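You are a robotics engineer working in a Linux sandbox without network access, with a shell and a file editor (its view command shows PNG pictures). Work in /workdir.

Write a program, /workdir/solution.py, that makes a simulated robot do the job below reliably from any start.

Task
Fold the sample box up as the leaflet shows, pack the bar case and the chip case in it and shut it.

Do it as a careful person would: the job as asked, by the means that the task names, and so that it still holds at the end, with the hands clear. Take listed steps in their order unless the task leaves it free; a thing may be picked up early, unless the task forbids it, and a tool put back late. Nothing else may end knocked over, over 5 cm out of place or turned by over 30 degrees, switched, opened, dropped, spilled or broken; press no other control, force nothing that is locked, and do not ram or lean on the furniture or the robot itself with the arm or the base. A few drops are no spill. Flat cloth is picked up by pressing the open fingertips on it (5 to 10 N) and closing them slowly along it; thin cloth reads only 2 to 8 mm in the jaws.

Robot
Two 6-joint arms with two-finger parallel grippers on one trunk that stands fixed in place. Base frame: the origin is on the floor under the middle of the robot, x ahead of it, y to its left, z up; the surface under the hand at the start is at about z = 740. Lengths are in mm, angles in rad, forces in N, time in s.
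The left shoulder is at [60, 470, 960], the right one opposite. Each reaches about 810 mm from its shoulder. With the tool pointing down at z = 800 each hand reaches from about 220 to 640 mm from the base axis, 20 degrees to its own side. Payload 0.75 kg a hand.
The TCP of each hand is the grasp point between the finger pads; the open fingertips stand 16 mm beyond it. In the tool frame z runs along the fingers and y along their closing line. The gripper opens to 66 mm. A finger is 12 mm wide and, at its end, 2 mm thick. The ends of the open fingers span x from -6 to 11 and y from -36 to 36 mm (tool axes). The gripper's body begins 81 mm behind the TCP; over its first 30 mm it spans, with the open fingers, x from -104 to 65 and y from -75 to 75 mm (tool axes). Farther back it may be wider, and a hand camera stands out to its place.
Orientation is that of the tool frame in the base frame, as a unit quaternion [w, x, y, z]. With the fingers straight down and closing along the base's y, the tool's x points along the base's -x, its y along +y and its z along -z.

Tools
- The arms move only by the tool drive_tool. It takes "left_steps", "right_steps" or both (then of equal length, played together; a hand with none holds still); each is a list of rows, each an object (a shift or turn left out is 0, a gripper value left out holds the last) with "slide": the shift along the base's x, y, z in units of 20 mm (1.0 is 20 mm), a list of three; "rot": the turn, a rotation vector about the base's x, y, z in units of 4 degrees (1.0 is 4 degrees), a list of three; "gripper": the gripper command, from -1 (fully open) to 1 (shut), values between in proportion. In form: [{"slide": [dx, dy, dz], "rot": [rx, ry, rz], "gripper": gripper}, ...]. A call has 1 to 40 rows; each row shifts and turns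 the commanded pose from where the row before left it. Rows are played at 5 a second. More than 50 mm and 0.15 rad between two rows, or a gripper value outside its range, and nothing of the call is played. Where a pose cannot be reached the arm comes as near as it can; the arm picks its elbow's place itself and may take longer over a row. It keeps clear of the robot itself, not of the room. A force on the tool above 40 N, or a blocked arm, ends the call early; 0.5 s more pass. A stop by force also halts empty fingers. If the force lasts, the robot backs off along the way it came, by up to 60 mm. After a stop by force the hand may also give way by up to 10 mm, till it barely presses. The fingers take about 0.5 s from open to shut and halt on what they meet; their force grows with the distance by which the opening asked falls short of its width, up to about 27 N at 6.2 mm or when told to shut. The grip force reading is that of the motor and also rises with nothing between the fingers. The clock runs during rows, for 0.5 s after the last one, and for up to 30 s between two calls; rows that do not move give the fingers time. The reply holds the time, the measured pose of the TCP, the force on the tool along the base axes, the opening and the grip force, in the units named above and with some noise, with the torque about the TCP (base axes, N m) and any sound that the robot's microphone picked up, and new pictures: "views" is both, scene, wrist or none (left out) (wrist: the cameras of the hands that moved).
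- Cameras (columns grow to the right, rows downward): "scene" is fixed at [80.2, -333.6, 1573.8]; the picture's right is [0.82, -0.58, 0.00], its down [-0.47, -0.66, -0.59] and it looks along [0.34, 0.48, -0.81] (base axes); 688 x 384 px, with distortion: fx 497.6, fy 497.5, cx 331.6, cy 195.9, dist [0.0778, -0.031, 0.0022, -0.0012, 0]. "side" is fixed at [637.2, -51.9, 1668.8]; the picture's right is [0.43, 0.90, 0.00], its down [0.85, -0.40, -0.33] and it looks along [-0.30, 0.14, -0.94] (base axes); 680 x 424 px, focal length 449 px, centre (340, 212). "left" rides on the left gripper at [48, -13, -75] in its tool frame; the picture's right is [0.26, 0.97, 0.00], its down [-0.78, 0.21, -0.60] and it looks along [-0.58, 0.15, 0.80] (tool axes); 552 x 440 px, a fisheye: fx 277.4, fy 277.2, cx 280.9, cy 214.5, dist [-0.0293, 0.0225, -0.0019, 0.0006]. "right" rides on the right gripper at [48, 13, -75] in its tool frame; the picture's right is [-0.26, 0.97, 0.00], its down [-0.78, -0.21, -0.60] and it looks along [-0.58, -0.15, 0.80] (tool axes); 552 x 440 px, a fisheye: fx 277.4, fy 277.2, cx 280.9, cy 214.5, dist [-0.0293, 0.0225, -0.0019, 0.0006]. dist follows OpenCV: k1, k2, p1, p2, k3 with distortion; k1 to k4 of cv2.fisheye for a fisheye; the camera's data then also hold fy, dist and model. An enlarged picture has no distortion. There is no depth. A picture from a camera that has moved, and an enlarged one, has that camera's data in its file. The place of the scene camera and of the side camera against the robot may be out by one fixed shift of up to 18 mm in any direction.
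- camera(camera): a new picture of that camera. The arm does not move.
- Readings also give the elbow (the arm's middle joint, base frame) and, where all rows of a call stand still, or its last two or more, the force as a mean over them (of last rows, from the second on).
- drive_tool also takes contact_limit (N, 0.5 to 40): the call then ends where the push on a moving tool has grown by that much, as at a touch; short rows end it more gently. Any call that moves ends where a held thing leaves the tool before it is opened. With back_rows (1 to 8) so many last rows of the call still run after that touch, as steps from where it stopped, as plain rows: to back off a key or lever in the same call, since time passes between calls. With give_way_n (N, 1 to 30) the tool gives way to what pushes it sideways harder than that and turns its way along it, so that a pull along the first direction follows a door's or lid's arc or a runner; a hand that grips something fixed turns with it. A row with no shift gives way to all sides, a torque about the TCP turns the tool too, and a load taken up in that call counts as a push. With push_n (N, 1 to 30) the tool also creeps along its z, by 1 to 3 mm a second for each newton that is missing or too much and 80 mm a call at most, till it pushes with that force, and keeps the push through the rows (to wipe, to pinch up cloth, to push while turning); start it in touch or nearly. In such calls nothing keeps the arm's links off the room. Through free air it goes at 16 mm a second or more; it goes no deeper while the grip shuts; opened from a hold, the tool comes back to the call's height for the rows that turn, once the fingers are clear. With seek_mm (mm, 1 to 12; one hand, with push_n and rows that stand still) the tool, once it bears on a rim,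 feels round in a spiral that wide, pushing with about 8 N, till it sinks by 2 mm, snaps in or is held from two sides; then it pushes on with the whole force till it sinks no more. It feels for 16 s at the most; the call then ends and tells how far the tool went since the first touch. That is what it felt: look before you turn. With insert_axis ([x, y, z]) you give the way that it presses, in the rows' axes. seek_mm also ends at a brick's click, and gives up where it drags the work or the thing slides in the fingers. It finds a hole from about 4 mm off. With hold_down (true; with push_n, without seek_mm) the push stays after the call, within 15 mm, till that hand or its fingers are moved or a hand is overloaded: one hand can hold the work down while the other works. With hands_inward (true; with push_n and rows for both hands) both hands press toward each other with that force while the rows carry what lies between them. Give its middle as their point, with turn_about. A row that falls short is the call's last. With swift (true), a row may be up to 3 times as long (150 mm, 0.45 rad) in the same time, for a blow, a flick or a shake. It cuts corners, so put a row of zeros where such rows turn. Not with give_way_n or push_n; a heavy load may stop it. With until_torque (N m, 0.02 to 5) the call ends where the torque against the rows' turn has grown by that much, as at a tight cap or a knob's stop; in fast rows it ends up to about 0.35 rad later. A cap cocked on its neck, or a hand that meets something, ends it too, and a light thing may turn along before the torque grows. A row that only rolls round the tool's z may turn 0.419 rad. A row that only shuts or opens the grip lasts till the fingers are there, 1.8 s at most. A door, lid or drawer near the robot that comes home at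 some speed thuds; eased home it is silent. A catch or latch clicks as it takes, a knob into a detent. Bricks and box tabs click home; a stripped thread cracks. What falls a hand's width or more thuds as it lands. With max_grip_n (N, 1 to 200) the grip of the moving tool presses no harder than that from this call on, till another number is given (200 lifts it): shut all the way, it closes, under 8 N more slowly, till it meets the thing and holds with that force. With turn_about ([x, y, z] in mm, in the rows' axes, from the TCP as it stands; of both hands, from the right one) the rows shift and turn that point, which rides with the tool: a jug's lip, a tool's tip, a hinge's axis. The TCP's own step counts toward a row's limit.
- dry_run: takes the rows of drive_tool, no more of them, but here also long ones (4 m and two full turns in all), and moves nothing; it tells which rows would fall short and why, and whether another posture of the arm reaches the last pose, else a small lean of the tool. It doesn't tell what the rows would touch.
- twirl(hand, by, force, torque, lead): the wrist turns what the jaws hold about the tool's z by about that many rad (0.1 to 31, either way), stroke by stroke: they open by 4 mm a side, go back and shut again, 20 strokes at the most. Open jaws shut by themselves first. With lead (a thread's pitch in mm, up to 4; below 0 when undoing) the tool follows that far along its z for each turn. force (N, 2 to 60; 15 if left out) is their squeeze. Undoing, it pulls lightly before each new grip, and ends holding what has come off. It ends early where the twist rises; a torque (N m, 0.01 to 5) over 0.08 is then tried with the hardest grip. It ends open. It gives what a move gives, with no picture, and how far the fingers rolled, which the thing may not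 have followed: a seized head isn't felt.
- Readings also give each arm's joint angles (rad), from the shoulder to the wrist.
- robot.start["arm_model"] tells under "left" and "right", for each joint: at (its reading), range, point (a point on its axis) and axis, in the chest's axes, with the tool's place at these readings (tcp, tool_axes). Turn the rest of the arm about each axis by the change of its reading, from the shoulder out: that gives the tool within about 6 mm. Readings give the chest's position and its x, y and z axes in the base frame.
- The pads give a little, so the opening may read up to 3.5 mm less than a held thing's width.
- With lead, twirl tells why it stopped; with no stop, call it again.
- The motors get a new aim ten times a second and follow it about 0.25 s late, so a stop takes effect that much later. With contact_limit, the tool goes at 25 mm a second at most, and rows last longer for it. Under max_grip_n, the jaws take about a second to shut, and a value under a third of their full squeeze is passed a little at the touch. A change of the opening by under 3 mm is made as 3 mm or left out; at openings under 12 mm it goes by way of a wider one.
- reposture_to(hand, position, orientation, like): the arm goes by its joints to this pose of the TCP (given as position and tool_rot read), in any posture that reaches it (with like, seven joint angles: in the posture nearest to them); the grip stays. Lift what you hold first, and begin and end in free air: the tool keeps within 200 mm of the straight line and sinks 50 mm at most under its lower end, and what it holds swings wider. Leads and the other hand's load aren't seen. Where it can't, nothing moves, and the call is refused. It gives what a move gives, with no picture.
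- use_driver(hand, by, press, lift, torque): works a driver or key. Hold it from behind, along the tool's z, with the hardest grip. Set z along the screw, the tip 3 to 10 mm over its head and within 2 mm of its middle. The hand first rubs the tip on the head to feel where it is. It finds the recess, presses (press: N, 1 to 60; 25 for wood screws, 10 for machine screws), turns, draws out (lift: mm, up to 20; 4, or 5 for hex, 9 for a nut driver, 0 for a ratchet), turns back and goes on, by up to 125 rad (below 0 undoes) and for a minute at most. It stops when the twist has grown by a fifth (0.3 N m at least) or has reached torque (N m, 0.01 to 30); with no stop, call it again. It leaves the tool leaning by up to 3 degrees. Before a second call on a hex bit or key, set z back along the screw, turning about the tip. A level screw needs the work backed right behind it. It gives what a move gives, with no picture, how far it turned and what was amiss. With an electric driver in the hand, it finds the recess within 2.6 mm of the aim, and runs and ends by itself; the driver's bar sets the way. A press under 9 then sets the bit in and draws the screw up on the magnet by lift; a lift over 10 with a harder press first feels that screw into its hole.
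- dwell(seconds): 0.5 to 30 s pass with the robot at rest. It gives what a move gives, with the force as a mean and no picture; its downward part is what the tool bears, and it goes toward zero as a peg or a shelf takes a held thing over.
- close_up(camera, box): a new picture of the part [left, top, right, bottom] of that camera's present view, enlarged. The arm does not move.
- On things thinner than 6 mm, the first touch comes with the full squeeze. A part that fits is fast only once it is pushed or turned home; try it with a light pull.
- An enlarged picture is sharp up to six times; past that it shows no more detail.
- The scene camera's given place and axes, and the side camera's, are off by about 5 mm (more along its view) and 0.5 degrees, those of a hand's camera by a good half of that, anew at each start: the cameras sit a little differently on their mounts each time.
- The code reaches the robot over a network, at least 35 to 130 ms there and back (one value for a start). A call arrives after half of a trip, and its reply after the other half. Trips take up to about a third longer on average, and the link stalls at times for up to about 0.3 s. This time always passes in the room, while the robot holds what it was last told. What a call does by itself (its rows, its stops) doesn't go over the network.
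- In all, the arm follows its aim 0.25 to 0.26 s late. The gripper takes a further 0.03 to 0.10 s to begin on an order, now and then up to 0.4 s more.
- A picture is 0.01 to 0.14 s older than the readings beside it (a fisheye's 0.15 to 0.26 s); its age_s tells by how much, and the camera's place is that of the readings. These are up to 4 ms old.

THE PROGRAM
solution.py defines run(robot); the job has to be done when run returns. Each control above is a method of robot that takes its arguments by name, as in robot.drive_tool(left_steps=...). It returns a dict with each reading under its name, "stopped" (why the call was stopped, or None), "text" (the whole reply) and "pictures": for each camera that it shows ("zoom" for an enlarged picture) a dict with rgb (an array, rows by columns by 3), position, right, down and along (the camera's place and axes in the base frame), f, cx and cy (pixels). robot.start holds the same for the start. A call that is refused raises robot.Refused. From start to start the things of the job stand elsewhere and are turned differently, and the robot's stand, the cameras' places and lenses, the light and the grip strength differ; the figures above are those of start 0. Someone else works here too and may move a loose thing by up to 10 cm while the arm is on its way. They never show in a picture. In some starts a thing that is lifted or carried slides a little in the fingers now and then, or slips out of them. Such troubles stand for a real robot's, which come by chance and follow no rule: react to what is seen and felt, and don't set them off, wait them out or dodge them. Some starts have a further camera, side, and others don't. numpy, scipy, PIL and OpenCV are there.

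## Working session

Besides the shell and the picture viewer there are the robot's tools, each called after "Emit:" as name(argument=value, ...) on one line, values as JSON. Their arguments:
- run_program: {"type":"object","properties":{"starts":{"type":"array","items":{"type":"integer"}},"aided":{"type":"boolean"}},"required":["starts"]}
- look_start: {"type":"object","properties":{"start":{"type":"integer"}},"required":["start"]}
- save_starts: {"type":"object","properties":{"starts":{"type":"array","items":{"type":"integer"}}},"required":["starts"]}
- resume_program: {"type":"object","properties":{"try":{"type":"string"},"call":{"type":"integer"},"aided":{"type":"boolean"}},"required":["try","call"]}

Start 0 reads:
time_s: 0.0
left_position: [328.8, 131.3, 1020.9]
left_tool_rot: [-0.004, 0.002, 1.0, 0.005]
left_wrist_force: [-0.6, -0.7, 0.5]
left_moment: [-0.04, -0.01, 0.02]
left_width: 65.9
left_grip_force: 0.1
left_joint angles: [0.901, 0.262, 0.0, 1.354, 0.0, 1.538, 0.895]
left_elbow: [144.0, 364.1, 1234.0]
right_position: [378.0, -178.4, 1003.8]
right_tool_rot: [-0.004, -0.001, 1.0, -0.004]
right_wrist_force: [0.9, -0.4, -0.3]
right_moment: [0.03, -0.05, -0.02]
right_width: 65.9
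right_grip_force: 0.1
right_joint angles: [0.742, 0.264, 0.0, 1.408, 0.0, 1.482, 0.74]
right_elbow: [160.1, -378.0, 1234.1]
chest position: [-0.1, 0.0, 959.9]
chest axes: [[1.0, -0.0002, 0.0], [0.0002, 1.0, 0.0], [0.0, 0.0, 1.0]]
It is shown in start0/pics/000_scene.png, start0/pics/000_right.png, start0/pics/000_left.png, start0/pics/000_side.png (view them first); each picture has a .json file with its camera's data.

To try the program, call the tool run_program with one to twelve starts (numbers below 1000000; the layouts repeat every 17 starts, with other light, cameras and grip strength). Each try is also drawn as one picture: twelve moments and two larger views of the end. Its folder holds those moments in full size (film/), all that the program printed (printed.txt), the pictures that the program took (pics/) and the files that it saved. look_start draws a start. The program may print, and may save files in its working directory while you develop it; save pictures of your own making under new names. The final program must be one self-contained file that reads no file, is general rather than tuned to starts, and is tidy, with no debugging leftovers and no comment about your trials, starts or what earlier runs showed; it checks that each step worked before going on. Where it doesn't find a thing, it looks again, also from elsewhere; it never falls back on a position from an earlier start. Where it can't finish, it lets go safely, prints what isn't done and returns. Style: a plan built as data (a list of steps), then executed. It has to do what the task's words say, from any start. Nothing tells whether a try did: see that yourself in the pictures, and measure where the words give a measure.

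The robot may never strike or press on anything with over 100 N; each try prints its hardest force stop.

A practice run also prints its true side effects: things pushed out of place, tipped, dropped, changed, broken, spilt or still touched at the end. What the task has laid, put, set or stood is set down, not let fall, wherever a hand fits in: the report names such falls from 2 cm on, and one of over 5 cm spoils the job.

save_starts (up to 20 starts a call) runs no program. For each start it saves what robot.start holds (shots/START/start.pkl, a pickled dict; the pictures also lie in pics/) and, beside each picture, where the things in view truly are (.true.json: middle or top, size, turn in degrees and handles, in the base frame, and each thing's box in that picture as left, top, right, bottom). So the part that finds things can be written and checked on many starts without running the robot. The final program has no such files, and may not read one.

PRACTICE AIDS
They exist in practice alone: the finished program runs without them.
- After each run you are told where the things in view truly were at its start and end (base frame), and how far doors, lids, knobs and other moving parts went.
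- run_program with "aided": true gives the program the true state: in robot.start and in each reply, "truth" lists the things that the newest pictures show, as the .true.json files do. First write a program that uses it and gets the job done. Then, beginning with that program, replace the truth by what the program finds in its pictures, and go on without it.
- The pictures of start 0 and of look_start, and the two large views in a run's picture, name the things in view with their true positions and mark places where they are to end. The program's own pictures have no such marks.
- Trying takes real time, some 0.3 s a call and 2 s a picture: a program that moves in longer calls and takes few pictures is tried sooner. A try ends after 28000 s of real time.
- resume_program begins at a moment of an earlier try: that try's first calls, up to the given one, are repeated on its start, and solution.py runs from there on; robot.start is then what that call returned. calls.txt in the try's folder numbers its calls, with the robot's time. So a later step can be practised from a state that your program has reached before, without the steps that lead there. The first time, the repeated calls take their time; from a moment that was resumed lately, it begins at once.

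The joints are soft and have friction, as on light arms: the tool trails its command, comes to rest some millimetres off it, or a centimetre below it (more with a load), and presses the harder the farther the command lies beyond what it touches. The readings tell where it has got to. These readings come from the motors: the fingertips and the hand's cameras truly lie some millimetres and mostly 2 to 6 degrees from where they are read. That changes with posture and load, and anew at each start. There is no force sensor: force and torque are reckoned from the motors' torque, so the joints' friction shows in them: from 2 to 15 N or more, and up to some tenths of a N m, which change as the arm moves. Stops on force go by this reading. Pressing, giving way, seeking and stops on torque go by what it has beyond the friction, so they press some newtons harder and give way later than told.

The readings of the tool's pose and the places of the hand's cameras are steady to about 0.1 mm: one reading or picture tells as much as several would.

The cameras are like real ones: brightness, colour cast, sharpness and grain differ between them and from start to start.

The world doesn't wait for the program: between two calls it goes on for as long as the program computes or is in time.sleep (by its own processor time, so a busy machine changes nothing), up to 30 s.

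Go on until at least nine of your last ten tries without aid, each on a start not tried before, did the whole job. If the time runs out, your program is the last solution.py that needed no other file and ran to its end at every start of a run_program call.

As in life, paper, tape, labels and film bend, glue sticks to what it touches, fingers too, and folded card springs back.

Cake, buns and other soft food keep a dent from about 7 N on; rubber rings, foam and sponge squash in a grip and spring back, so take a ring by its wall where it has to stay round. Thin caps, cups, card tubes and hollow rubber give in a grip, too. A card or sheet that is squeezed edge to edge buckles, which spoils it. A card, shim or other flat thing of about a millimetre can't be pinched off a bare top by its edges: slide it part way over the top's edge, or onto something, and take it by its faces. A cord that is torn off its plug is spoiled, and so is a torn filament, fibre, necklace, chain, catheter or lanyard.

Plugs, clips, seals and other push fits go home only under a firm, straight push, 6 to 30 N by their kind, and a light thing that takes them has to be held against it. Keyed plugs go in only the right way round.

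```bash
cd /workdir; ls -laR . | head -50; cat start0/pics/*.json; nproc; free -g; python3 -V
```

```text
.:
total 16
drwxr-xr-x  4 agent agent 4096 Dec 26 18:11 .
drwxr-xr-x 22 root  root  4096 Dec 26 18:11 ..
drwxr-xr-x  2 agent agent 4096 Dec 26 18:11 pics
drwxr-xr-x  3 agent agent 4096 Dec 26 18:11 start0

./pics:
total 8
drwxr-xr-x 2 agent agent 4096 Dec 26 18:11 .
drwxr-xr-x 4 agent agent 4096 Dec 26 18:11 ..

./start0:
total 12
drwxr-xr-x 3 agent agent 4096 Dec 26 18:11 .
drwxr-xr-x 4 agent agent 4096 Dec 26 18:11 ..
drwxr-xr-x 2 agent agent 4096 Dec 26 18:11 pics

./start0/pics:
total 1424
drwxr-xr-x 2 agent agent   4096 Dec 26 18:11 .
drwxr-xr-x 3 agent agent   4096 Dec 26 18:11 ..
-rw-r--r-- 1 agent agent    271 Jan  1  1970 000_left.json
-rw-r--r-- 1 agent agent 315946 Jan  1  1970 000_left.png
-rw-r--r-- 1 agent agent    274 Jan  1  1970 000_right.json
-rw-r--r-- 1 agent agent 361713 Jan  1  1970 000_right.png
-rw-r--r-- 1 agent agent    271 Jan  1  1970 000_scene.json
-rw-r--r-- 1 agent agent 377555 Jan  1  1970 000_scene.png
-rw-r--r-- 1 agent agent    194 Jan  1  1970 000_side.json
-rw-r--r-- 1 agent agent 367530 Jan  1  1970 000_side.png
{"position": [280.8, 116.7, 1095.6], "right": [-0.254, 0.9672, 0.0122], "down": [0.7806, 0.1974, 0.5932], "along": [0.5712, 0.1602, -0.805], "f": 277.4, "cx": 280.9, "cy": 214.5, "fy": 277.2, "dist": [-0.0293, 0.0225, -0.0019, 0.0006], "model": "fisheye", "age_s": 0.185}{"position": [330.8, -165.1, 1080.1], "right": [0.2533, 0.9673, -0.0104], "down": [0.7811, -0.1982, 0.592], "along": [0.5706, -0.1581, -0.8058], "f": 277.4, "cx": 280.9, "cy": 214.5, "fy": 277.2, "dist": [-0.0293, 0.0225, -0.0019, 0.0006], "model": "fisheye", "age_s": 0.18}{"position": [80.2, -333.6, 1573.8], "right": [0.8161, -0.5779, 0.0], "down": [-0.4681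, -0.661, -0.5864], "along": [0.3389, 0.4786, -0.81], "f": 497.6, "cx": 331.6, "cy": 195.9, "fy": 497.5, "dist": [0.0778, -0.031, 0.0022, -0.0012, 0], "model": "radial", "age_s": 0.095}{"position": [637.2, -51.9, 1668.8], "right": [0.4256, 0.9049, 0.0], "down": [0.8538, -0.4015, -0.3313], "along": [-0.2998, 0.141, -0.9435], "f": 449.0, "cx": 340.0, "cy": 212.0, "age_s": 0.091}2
               total        used        free      shared  buff/cache   available
Mem:               3           0           3           0           0           3
Swap:              0           0           0
Python 3.13.15
```

View /workdir/start0/pics/000_scene.png

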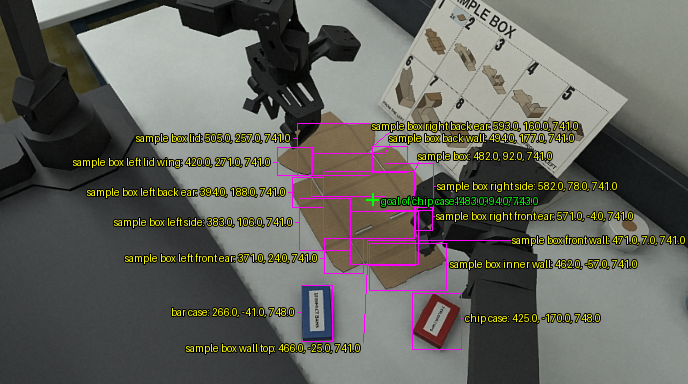

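View /workdir/start0/pics/000_side.png

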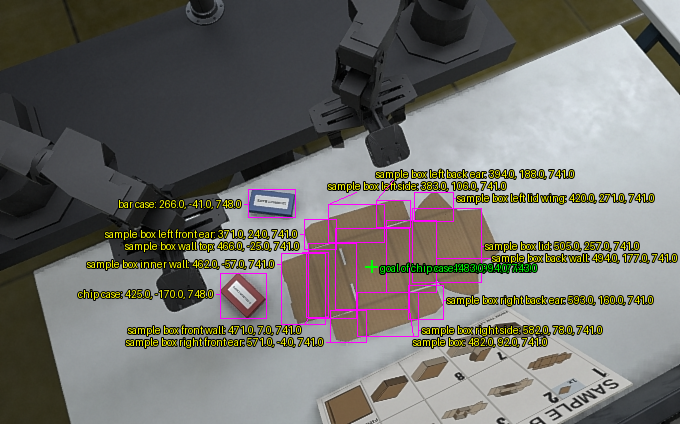

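View /workdir/start0/pics/000_left.png

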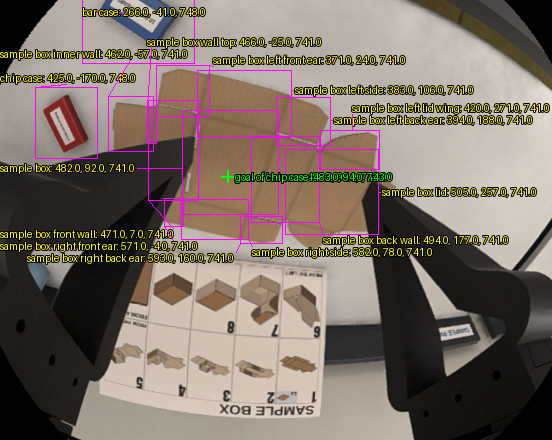

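View /workdir/start0/pics/000_right.png

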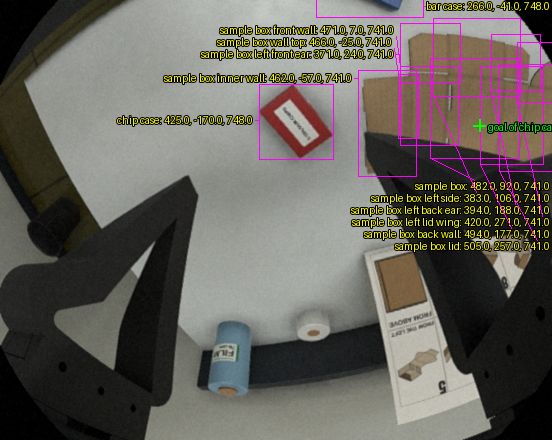

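Emit:
save_starts(starts=[0,1,2,3,4,5,6,7,8,9,10,11,12,13,14,15,16])

```text
shots/0: start.pkl, pics/000_scene.true.json, pics/000_right.true.json, pics/000_left.true.json, pics/000_side.true.json
shots/1: start.pkl, pics/000_scene.true.json, pics/000_right.true.json, pics/000_left.true.json, pics/000_side.true.json
shots/2: start.pkl, pics/000_scene.true.json, pics/000_right.true.json, pics/000_left.true.json, pics/000_side.true.json
shots/3: start.pkl, pics/000_scene.true.json, pics/000_right.true.json, pics/000_left.true.json, pics/000_side.true.json
shots/4: start.pkl, pics/000_scene.true.json, pics/000_right.true.json, pics/000_left.true.json, pics/000_side.true.json
shots/5: start.pkl, pics/000_scene.true.json, pics/000_right.true.json, pics/000_left.true.json, pics/000_side.true.json
shots/6: start.pkl, pics/000_scene.true.json, pics/000_right.true.json, pics/000_left.true.json, pics/000_side.true.json
shots/7: start.pkl, pics/000_scene.true.json, pics/000_right.true.json, pics/000_left.true.json, pics/000_side.true.json
shots/8: start.pkl, pics/000_scene.true.json, pics/000_right.true.json, pics/000_left.true.json, pics/000_side.true.json
shots/9: start.pkl, pics/000_scene.true.json, pics/000_right.true.json, pics/000_left.true.json, pics/000_side.true.json
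shots/10: start.pkl, pics/000_scene.true.json, pics/000_right.true.json, pics/000_left.true.json, pics/000_side.true.json
shots/11: start.pkl, pics/000_scene.true.json, pics/000_right.true.json, pics/000_left.true.json, pics/000_side.true.json
shots/12: start.pkl, pics/000_scene.true.json, pics/000_right.true.json, pics/000_left.true.json, pics/000_side.true.json
shots/13: start.pkl, pics/000_scene.true.json, pics/000_right.true.json, pics/000_left.true.json, pics/000_side.true.json
shots/14: start.pkl, pics/000_scene.true.json, pics/000_right.true.json, pics/000_left.true.json, pics/000_side.true.json
shots/15: start.pkl, pics/000_scene.true.json, pics/000_right.true.json, pics/000_left.true.json, pics/000_side.true.json
shots/16: start.pkl, pics/000_scene.true.json, pics/000_right.true.json, pics/000_left.true.json, pics/000_side.true.json
```

```bash
cd /workdir; cat > solution.py <<'E'
import numpy as np
from PIL import Image
def run(robot):
    print(robot.start.keys())
    print(robot.start['text'])
    print(robot.start.get('arm_model'))
    print(robot.start.get('truth'))
    for i,(cam,box) in enumerate([('scene',[370,0,640,180]),('scene',[400,0,520,70]),('scene',[440,20,560,100]),('scene',[500,60,630,170]),('scene',[375,50,495,130]),('left',[90,250,330,420]),('left',[210,250,330,340]),('left',[210,330,330,420]),('left',[100,330,220,420]),('left',[110,250,230,340]),('side',[270,180,500,350]),('side',[270,230,390,330]),('right',[355,240,475,340]),('right',[370,320,490,420])]):
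        r=robot.close_up(camera=cam,box=box)
        p=r['pictures']['zoom']
        print({k:v for k,v in p.items() if k!='rgb'},p['rgb'].shape)
    print(r['text'])
    print({k:v for k,v in r.items() if k not in('pictures','text')})
E
```

```text
(no output)
```

Emit:
run_program(starts=[0], aided=true)

```text
start 0: the program ran to its end; ended at 1 s after 14 calls; force stops 0; side effects: none; picture: runs/002_start0/film.png
truly, at the start (base frame, mm): sample box middle [482.0, 92.0, 741.0], turned -8.0 degrees; bar case middle [266.0, -41.0, 748.0], turned -122.0 degrees; sample box inside top [483.0, 94.0, 743.0], turned -8.0 degrees; chip case middle [425.0, -170.0, 748.0], turned -157.0 degrees; sample box left side middle [383.0, 106.0, 741.0], turned to -0.0 degrees (shut 90.0, open 0.0); sample box left back ear middle [394.0, 188.0, 741.0], turned to 0.0 degrees (shut 90.0, open 0.0); sample box left front ear middle [371.0, 24.0, 741.0], turned to -0.0 degrees (shut 90.0, open 0.0); sample box inner wall middle [462.0, -57.0, 741.0], turned to -0.0 degrees (shut 90.0, open 0.0); sample box wall top middle [466.0, -25.0, 741.0], turned to -0.0 degrees (shut 90.0, open 0.0); sample box left lid wing middle [420.0, 271.0, 741.0], turned to 0.0 degrees (shut 90.0, open 0.0); sample box back wall middle [494.0, 177.0, 741.0], turned to -0.0 degrees (shut 90.0, open 0.0); sample box front wall middle [471.0, 7.0, 741.0], turned to -0.0 degrees (shut 90.0, open 0.0); sample box lid middle [505.0, 257.0, 741.0], turned to -0.0 degrees (shut 90.0, open 0.0); sample box right front ear middle [571.0, -4.0, 741.0], turned to -0.0 degrees (shut 90.0, open 0.0); sample box right side middle [582.0, 78.0, 741.0], turned to -0.0 degrees (shut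 90.0, open 0.0); sample box right back ear middle [593.0, 160.0, 741.0], turned to 0.0 degrees (shut 90.0, open 0.0)
truly, at the end (base frame, mm): sample box middle [482.0, 92.0, 741.0], turned -8.0 degrees; bar case middle [266.0, -41.0, 748.0], turned -122.0 degrees; sample box inside top [483.0, 94.0, 743.0], turned -8.0 degrees; chip case middle [425.0, -170.0, 748.0], turned -157.0 degrees; sample box left side middle [383.0, 106.0, 741.0], turned to -0.0 degrees (shut 90.0, open 0.0); sample box left back ear middle [394.0, 188.0, 741.0], turned to 0.0 degrees (shut 90.0, open 0.0); sample box left front ear middle [371.0, 24.0, 741.0], turned to -0.0 degrees (shut 90.0, open 0.0); sample box inner wall middle [462.0, -57.0, 741.0], turned to -0.0 degrees (shut 90.0, open 0.0); sample box wall top middle [466.0, -25.0, 741.0], turned to -0.0 degrees (shut 90.0, open 0.0); sample box left lid wing middle [420.0, 271.0, 741.0], turned to 0.0 degrees (shut 90.0, open 0.0); sample box back wall middle [494.0, 177.0, 741.0], turned to -0.0 degrees (shut 90.0, open 0.0); sample box front wall middle [471.0, 7.0, 741.0], turned to -0.0 degrees (shut 90.0, open 0.0); sample box lid middle [505.0, 257.0, 741.0], turned to -0.0 degrees (shut 90.0, open 0.0); sample box right front ear middle [571.0, -4.0, 741.0], turned to -0.0 degrees (shut 90.0, open 0.0); sample box right side middle [582.0, 78.0, 741.0], turned to -0.0 degrees (shut 90.0, open 0.0); sample box right back ear middle [593.0, 160.0, 741.0], turned to 0.0 degrees (shut 90.0, open 0.0)
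truly, parts that move: sample box left side turns from 90 (shut) to 0 (open) degrees: -0 at the start, -0 to -0 on the way, -0 at the end; sample box left back ear turns from 90 (shut) to 0 (open) degrees: 0 at the start, 0 to 0 on the way, 0 at the end; sample box left front ear turns from 90 (shut) to 0 (open) degrees: -0 at the start, -0 to -0 on the way, -0 at the end; sample box inner wall turns from 90 (shut) to 0 (open) degrees: -0 at the start, -0 to -0 on the way, -0 at the end; sample box wall top turns from 90 (shut) to 0 (open) degrees: -0 at the start, -0 to -0 on the way, -0 at the end; sample box left lid wing turns from 90 (shut) to 0 (open) degrees: 0 at the start, 0 to 0 on the way, 0 at the end; sample box back wall turns from 90 (shut) to 0 (open) degrees: -0 at the start, -0 to -0 on the way, -0 at the end; sample box front wall turns from 90 (shut) to 0 (open) degrees: -0 at the start, -0 to -0 on the way, -0 at the end
52.0, 16.0], 'yaw': -157.0, 'tilt': 0, 'foot_top_z': [740.0, 756.0]}, {'name': 'sample box left side', 'centre': [383.0, 106.0, 741.0], 'moves': 'turns', 'axis': [0.14, 0.99, 0.0], 'pivot': [412.0, 102.0, 741.0], 'now': -0.0, 'shut_open': [90.0, 0.0]}, {'name': 'sample box left back ear', 'centre': [394.0, 188.0, 741.0], 'handles': [[409.0, 209.0, 741.0]], 'moves': 'turns', 'axis': [0.99, -0.14, 0.0], 'pivot': [389.0, 159.0, 741.0], 'now': 0.0, 'shut_open': [90.0, 0.0]}, {'name': 'sample box left front ear', 'centre': [371.0, 24.0, 741.0], 'handles': [[380.0, 0.0, 741.0]], 'moves': 'turns', 'axis': [-0.99, 0.14, 0.0], 'pivot': [375.0, 53.0, 741.0], 'now': -0.0, 'shut_open': [90.0, 0.0]}, {'name': 'sample box inner wall', 'centre': [462.0, -57.0, 741.0], 'handles': [[459.0, -77.0, 741.0]], 'moves': 'turns', 'axis': [-0.99, 0.14, 0.0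], 'pivot': [466.0, -28.0, 741.0], 'now': -0.0, 'shut_open': [90.0, 0.0]}, {'name': 'sample box wall top', 'centre': [466.0, -25.0, 741.0], 'moves': 'turns', 'axis': [-0.99, 0.14, 0.0], 'pivot': [467.0, -21.0, 741.0], 'now': -0.0, 'shut_open': [90.0, 0.0]}, {'name': 'sample box left lid wing', 'centre': [420.0, 271.0, 741.0], 'handles': [[400.0, 289.0, 741.0]], 'moves': 'turns', 'axis': [0.14, 0.99, 0.0], 'pivot': [439.0, 266.0, 741.0], 'now': 0.0, 'shut_open': [90.0, 0.0]}, {'name': 'sample box back wall', 'centre': [494.0, 177.0, 741.0], 'moves': 'turns', 'axis': [0.99, -0.14, 0.0], 'pivot': [490.0, 148.0, 741.0], 'now': -0.0, 'shut_open': [90.0, 0.0]}, {'name': 'sample box front wall', 'centre': [471.0, 7.0, 741.0], 'moves': 'turns', 'axis': [-0.99, 0.14, 0.0], 'pivot': [475.0, 36.0, 741.0], 'now': -0.0, 'shut_open': [90.0, 0.0]}, {'name': 'sample box lid', 'centre': [505.0, 257.0, 741.0], 'moves': 'turns', 'axis': [0.99, -0.14, 0.0], 'pivot': [498.0, 206.0, 741.0], 'now': -0.0, 'shut_open': [90.0, 0.0]}, {'name': 'sample box right front ear', 'centre': [571.0, -4.0, 741.0], 'handles': [[563.0, -25.0, 741.0]], 'moves': 'turns', 'axis': [-0.99, 0.14, 0.0], 'pivot': [575.0, 25.0, 741.0], 'now': -0.0, 'shut_open': [90.0, 0.0]}, {'name': 'sample box right side', 'centre': [582.0, 78.0, 741.0], 'moves': 'turns', 'axis': [-0.14, -0.99, 0.0], 'pivot': [553.0, 82.0, 741.0], 'now': -0.0, 'shut_open': [90.0, 0.0]}, {'name': 'sample box right back ear', 'centre': [593.0, 160.0, 741.0], 'handles': [[592.0, 183.0, 741.0]], 'moves': 'turns', 'axis': [0.99, -0.14, 0.0], 'pivot': [590.0, 131.0, 741.0], 'now': 0.0, 'shut_open': [90.0, 0.0]}]}
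```

```bash
cd /workdir; ls runs/002_start0 runs/002_start0/*/; cut -c1-1500 runs/002_start0/printed.txt | head -60; cat runs/002_start0/calls.txt
```

```text
runs/002_start0:
calls.txt
film
film.png
pics
printed.txt
solution.py

runs/002_start0/film/:
00_0s.png
01_0s.png
02_0s.png
03_0s.png
04_0s.png
05_0s.png
06_1s.png
07_1s.png
08_1s.png
09_1s.png
10_1s.png
11_1s.png

runs/002_start0/pics/:
000_left.json
000_left.png
000_right.json
000_right.png
000_scene.json
000_scene.png
000_side.json
000_side.png
001_zoom.json
001_zoom.png
002_zoom.json
002_zoom.png
003_zoom.json
003_zoom.png
004_zoom.json
004_zoom.png
005_zoom.json
005_zoom.png
006_zoom.json
006_zoom.png
007_zoom.json
007_zoom.png
008_zoom.json
008_zoom.png
009_zoom.json
009_zoom.png
010_zoom.json
010_zoom.png
011_zoom.json
011_zoom.png
012_zoom.json
012_zoom.png
013_zoom.json
013_zoom.png
014_zoom.json
014_zoom.png
dict_keys(['stopped', 'text', 'time_s', 'left_position', 'left_tool_rot', 'left_wrist_force', 'left_moment', 'left_width', 'left_grip_force', 'left_joint angles', 'left_elbow', 'right_position', 'right_tool_rot', 'right_wrist_force', 'right_moment', 'right_width', 'right_grip_force', 'right_joint angles', 'right_elbow', 'chest position', 'chest axes', 'truth', 'pictures', 'arm_model'])
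time_s: 0.0
left_position: [328.8, 131.3, 1020.9]
left_tool_rot: [-0.004, 0.002, 1.0, 0.005]
left_wrist_force: [-0.6, -0.7, 0.5]
left_moment: [-0.04, -0.01, 0.02]
left_width: 65.9
left_grip_force: 0.1
left_joint angles: [0.901, 0.262, 0.0, 1.354, 0.0, 1.538, 0.895]
left_elbow: [144.0, 364.1, 1234.0]
right_position: [378.0, -178.4, 1003.8]
right_tool_rot: [-0.004, -0.001, 1.0, -0.004]
right_wrist_force: [0.9, -0.4, -0.3]
right_moment: [0.03, -0.05, -0.02]
right_width: 65.9
right_grip_force: 0.1
right_joint angles: [0.742, 0.264, 0.0, 1.408, 0.0, 1.482, 0.74]
right_elbow: [160.1, -378.0, 1234.1]
chest position: [-0.1, 0.0, 959.9]
chest axes: [[1.0, -0.0002, 0.0], [0.0002, 1.0, 0.0], [0.0, 0.0, 1.0]]
{'left': {'at': [0.89989, 0.2625, 0.0, 1.35438, 0.00052, 1.53798, 0.89588], 'range': [[-3.05433, 3.05433], [-1.81514, 1.22173], [0.0, 0.0], [0.03491, 3.10669], [-3.05433, 3.05433], [-1.8326, 2.19911], [-3.05433, 3.05433]], 'point': [[60.0, 470.0, -48.0], [60.0, 470.0, 0.0], [60.0, 470.0, 0.0], [144.1, 364.0, 274.3], [268.4, 207.5, 265.1], [330.5, 129.3, 260.5], [329.6, 130.3, 155.7]], 'axis': [[0.0, 0.0, -1.0], [0.7832, 0.6217, 0.0], [0.0, 0.0, 0.0], [0.7832, 0.6217, 0.0], [-0.6211, 0.7824, 0.0461], [0.7832, 0.6217, -0.0006], [0.0087, -0.01, 0.9999]], 'slides': [False, False, False, False, False, False, False], 'tcp': [328.8, 131.3, 60.7], 'tool_axes': [[-1.0, 0.003, 0.0079], [0.0031, 0.9999, 0.01], [-0.0079, 0.01, -0.9999]]}, 'right': {'at': [0.74211, 0.26389, 0.0, 1.40935, -0.00035, 1.48178, 0.73932], 'range': [[-3.05433, 3.05433], [-1.81514, 1.22173], [0.0, 0.0], [0.03491, 3.10669], [-3.05433, 3.05433], [-1.8326, 2.19911], [-3.05433, 3.05433]], 'point': [[60.0, -470.0, -48.1], [60.0, -470.0, 0.0], [60.0, -470.0, 0.0], [160.0, -378.3, 274.1], [306.7, -243.8, 253.7], [380.0, -176.6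, 243.4], [379.0, -177.5, 138.7]], 'axis': [[0.0, 0.0, 1.0], [-0.6759, 0.737, 0.0], [0.0, 0.0, 0.0], [-0.6759, 0.737, 0.0], [0.7332, 0.6723, -0.1022], [-0.6759, 0.737, -0.0004], [-0.0096, -0.0093, -0.9999]], 'slides': [False, False, False, False, False, False, False], 'tcp': [378.1, -178.4, 43.7], 'tool_axes': [[-1.0, -0.002, 0.0088], [-0.002, 1.0, -0.0093], [-0.0088, -0.0093, -0.9999]]}}
[{'name': 'sample box', 'centre': [482.0, 92.0, 741.0], 'size': [143.0, 113.0, 3.0], 'yaw': -8.0, 'tilt': 0, 'foot_top_z': [740.0, 743.0]}, {'name': 'bar case', 'centre': [266.0, -41.0, 748.0], 'size': [95.0, 50.0, 16.0], 'yaw': -122.0, 'tilt': 0, 'foot_top_z': [740.0, 756.0]}, {'name': 'sample box inside', 'top': [483.0, 94.0, 743.0], 'size': [116.0, 76.0], 'yaw': -8.0}, {'name': 'chip case', 'centre': [425.0, -170.0, 748.0], 'size': [80.0, 52.0, 16.0], 'yaw': -157.0, 'tilt': 0, 'foot_top_z': [740.0, 756.0]}, {'name': 'sample box left side', 'centre': [383.0, 106.0, 741.0], 'moves': 'turns', 'axis': [0.14, 0.99, 0.0], 'pivot': [412.0, 102.0, 741.0], 'now': -0.0, 'shut_open': [90.0, 0.0]}, {'name': 'sample box left back ear', 'centre': [394.0, 188.0, 741.0], 'handles': [[409.0, 209.0, 741.0]], 'moves': 'turns', 'axis': [0.99, -0.14, 0.0], 'pivot': [389.0, 159.0, 741.0], 'now': 0.0, 'shut_open': [90.0, 0.0]}, {'name': 'sample box left front ear', 'centre': [371.0, 24.0, 741.0], 'handles': [[380.0, 0.0, 741.0]], 'moves': 'turns', 'axis': [-0.99, 0.14, 0.0], 'pivot': [375.0, 53.0, 741.0], 'now': -0.0, 'shut_open': [90.0, 0.0]}, {'name': 'sample box inner wall', 'centre': [462.0, -57.0, 741.0], 'handles': [[459.0, -77.0, 741.0]], 'moves': 'turns', 'axis': [-0.99, 0.14, 0.0], 'pivot': [466.0, -28.0, 741.0], 'now': -0.0, 'shut_open': [90.0, 0.0]}, {'name': 'sample box wall top', 'centre': [466.0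, -25.0, 741.0], 'moves': 'turns', 'axis': [-0.99, 0.14, 0.0], 'pivot': [467.0, -21.0, 7
{'position': array([  80.2, -333.6, 1573.8]), 'right': array([ 0.8161, -0.5779,  0.    ]), 'down': array([-0.4681, -0.661 , -0.5864]), 'along': array([ 0.3389,  0.4786, -0.81  ]), 'f': 1066.6, 'cx': -20.3, 'cy': 416.3, 'age_s': 0.099} (382, 688, 3)
{'position': array([  80.2, -333.6, 1573.8]), 'right': array([ 0.8161, -0.5779,  0.    ]), 'down': array([-0.4681, -0.661 , -0.5864]), 'along': array([ 0.3389,  0.4786, -0.81  ]), 'f': 2737.7, 'cx': -354.8, 'cy': 1067.8, 'age_s': 0.062} (382, 688, 3)
{'position': array([  80.2, -333.6, 1573.8]), 'right': array([ 0.8161, -0.5779,  0.    ]), 'down': array([-0.4681, -0.661 , -0.5864]), 'along': array([ 0.3389,  0.4786, -0.81  ]), 'f': 2390.6, 'cx': -454.9, 'cy': 837.4, 'age_s': 0.112} (382, 688, 3)
{'position': array([  80.2, -333.6, 1573.8]), 'right': array([ 0.8161, -0.5779,  0.    ]), 'down': array([-0.4681, -0.661 , -0.5864]), 'along': array([ 0.3389,  0.4786, -0.81  ]), 'f': 1746.0, 'cx': -461.2, 'cy': 472.3, 'age_s': 0.105} (382, 688, 3)
{'position': array([  80.2, -333.6, 1573.8]), 'right': array([ 0.8161, -0.5779,  0.    ]), 'down': array([-0.4681, -0.661 , -0.5864]), 'along': array([ 0.3389,  0.4786, -0.81  ]), 'f': 2388.1, 'cx': -149.0, 'cy': 696.8, 'age_s': 0.078} (382, 688, 3)
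{'position': array([ 280.6,  116.7, 1095.7]), 'right': array([-0.2542,  0.9671,  0.0117]), 'down': array([0.7813, 0.1982, 0.5919]), 'along': array([ 0.57  ,  0.1596, -0.806 ]), 'f': 414.8, 'cx': 458.5, 'cy': 1.7, 'age_s': 0.197} (552, 552, 3)
{'position': array([ 280.6,  116.7, 1095.7]), 'right': array([-0.2542,  0.9671,  0.0116]), 'down': array([0.7814, 0.1983, 0.5917]), 'along': array([ 0.5699,  0.1595, -0.8061]), 'f': 1156.5, 'cx': 328.0, 'cy': -89.3, 'age_s': 0.18} (552, 552, 3)
{'position': array([ 280.6,  116.7, 1095.7]), 'right': array([-0.2543,  0.9671,  0.0116]), 'down': array([0.7815, 0.1983, 0.5917]), 'along': array([ 0.5698,  0.1595, -0.8061]), 'f': 994.4, 'cx': 328.2, 'cy': -421.8, 'age_s': 0.197} (552, 552, 3)
{'position': array([ 280.5,  116.7, 1095.7]), 'right': array([-0.2543,  0.9671,  0.0116]), 'down': array([0.7815, 0.1984, 0.5916]), 'along': array([ 0.5698,  0.1594, -0.8062]), 'f': 708.1, 'cx': 721.1, 'cy': -294.8, 'age_s': 0.19} (552, 552, 3)
{'position': array([ 280.5,  116.7, 1095.7]), 'right': array([-0.2543,  0.9671,  0.0116]), 'down': array([0.7815, 0.1984, 0.5916]), 'along': array([ 0.5698,  0.1594, -0.8062]), 'f': 923.4, 'cx': 724.4, 'cy': -50.8, 'age_s': 0.187} (552, 552, 3)
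{'position': array([ 637.2,  -51.9, 1668.8]), 'right': array([0.4256, 0.9049, 0.    ]), 'down': array([ 0.8538, -0.4015, -0.3313]), 'along': array([-0.2998,  0.141 , -0.9435]), 'f': 1119.9, 'cx': 227.8, 'cy': 79.8, 'age_s': 0.11} (424, 680, 3)
{'position': array([ 637.2,  -51.9, 1668.8]), 'right': array([0.4256, 0.9049, 0.    ]), 'down': array([ 0.8538, -0.4015, -0.3313]), 'along': array([-0.2998,  0.141 , -0.9435]), 'f': 1903.9, 'cx': 382.4, 'cy': -76.3, 'age_s': 0.103} (424, 680, 3)
{'position': array([ 330.7, -165.1, 1080.3]), 'right': array([ 0.2532,  0.9673, -0.0111]), 'down': array([ 0.7821, -0.198 ,  0.5908]), 'along': array([ 0.5693, -0.1583, -0.8067]), 'f': 829.8, 'cx': -228.6, 'cy': -15.9, 'age_s': 0.207} (552, 552, 3)
{'position': array([ 330.8, -165. , 1080.2]), 'right': array([ 0.2532,  0.9673, -0.0106]), 'down': array([ 0.7817, -0.1982,  0.5912]), 'along': array([ 0.5698, -0.158 , -0.8064]), 'f': 593.3, 'cx': -209.9, 'cy': -222.8, 'age_s': 0.191} (552, 552, 3)
2.14 times; it has an f, cx and cy of its own
{'stopped': None, '2.14 times; it has an f, cx and cy of its own': '', 'truth': [{'name': 'sample box', 'centre': [482.0, 92.0, 741.0], 'size': [143.0, 113.0, 3.0], 'yaw': -8.0, 'tilt': 0, 'foot_top_z': [740.0, 743.0]}, {'name': 'bar case', 'centre': [266.0, -41.0, 748.0], 'size': [95.0, 50.0, 16.0], 'yaw': -122.0, 'tilt': 0, 'foot_top_z': [740.0, 756.0]}, {'name': 'sample box inside', 'top': [483.0, 94.0, 743.0], 'size': [116.0, 76.0], 'yaw': -8.0}, {'name': 'chip case', 'centre': [425.0, -170.0, 748.0], 'size': [80.0, 52.0, 16.0], 'yaw': -157.0, 'tilt': 0, 'foot_top_z': [740.0, 756.0]}, {'name': 'sample box left side', 'centre': [383.0, 106.0, 741.0], 'moves': 'turns', 'axis': [0.14, 0.99, 0.0], 'pivot': [412.0, 102.0, 741.0], 'now': -0.0, 'shut_open': [90.0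, 0.0]}, {'name': 'sample box left back ear', 'centre': [394.0, 188.0, 741.0], 'handles': [[409.0, 209.0, 741.0]], 'moves': 'turns', 'axis': [0.99, -0.14, 0.0], 'pivot': [389.0, 159.0, 741.0], 'now': 0.0, 'shut_open': [90.0, 0.0]}, {'name': 'sample box left front ear', 'centre': [371.0, 24.0, 741.0], 'handles': [[380.0, 0.0, 741.0]], 'moves': 'turns', 'axis': [-0.99, 0.14, 0.0], 'pivot': [375.0, 53.0, 741.0], 'now': -0.0, 'shut_open': [90.0, 0.0]}, {'name': 'sample box inner wall', 'centre': [462.0, -57.0, 741.0], 'handles': [[459.0, -77.0, 741.0]], 'moves': 'turns', 'axis': [-0.99, 0.14, 0.0], 'pivot': [466.0, -28.0, 741.0], 'now': -0.0, 'shut_open': [90.0, 0.0]}, {'name': 'sample box wall top', 'centre': [466.0, -25.0,
1 0.1 s close_up
2 0.1 s close_up
3 0.1 s close_up
4 0.2 s close_up
5 0.2 s close_up
6 0.4 s close_up
7 0.4 s close_up
8 0.5 s close_up
9 0.5 s close_up
10 0.6 s close_up
11 0.6 s close_up
12 0.7 s close_up
13 0.7 s close_up
14 0.8 s close_up
```

```bash
cd /workdir; cat > mont.py <<'E'
import sys
from PIL import Image
def mont(files,out,cols=2,rot=0,scale=1.0):
    ims=[Image.open(f).convert('RGB').rotate(rot,expand=True) for f in files]
    ims=[i.resize((int(i.width*scale),int(i.height*scale)),Image.LANCZOS) for i in ims]
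    w=max(i.width for i in ims);h=max(i.height for i in ims)
    rows=(len(ims)+cols-1)//cols
    M=Image.new('RGB',(w*cols,h*rows))
    for k,i in enumerate(ims): M.paste(i,((k%cols)*w,(k//cols)*h))
    M.save(out)
if __name__=='__main__':
    mont(sys.argv[5:],sys.argv[1],int(sys.argv[2]),int(sys.argv[3]),float(sys.argv[4]))
E
P=runs/002_start0/pics; python3 mont.py a.png 2 0 1 $P/00{2,3,4,5}_zoom.png;  python3 mont.py b.png 3 180 1 $P/0{07,10,13,08,09,14}_zoom.png
```

```text
(no output)
```

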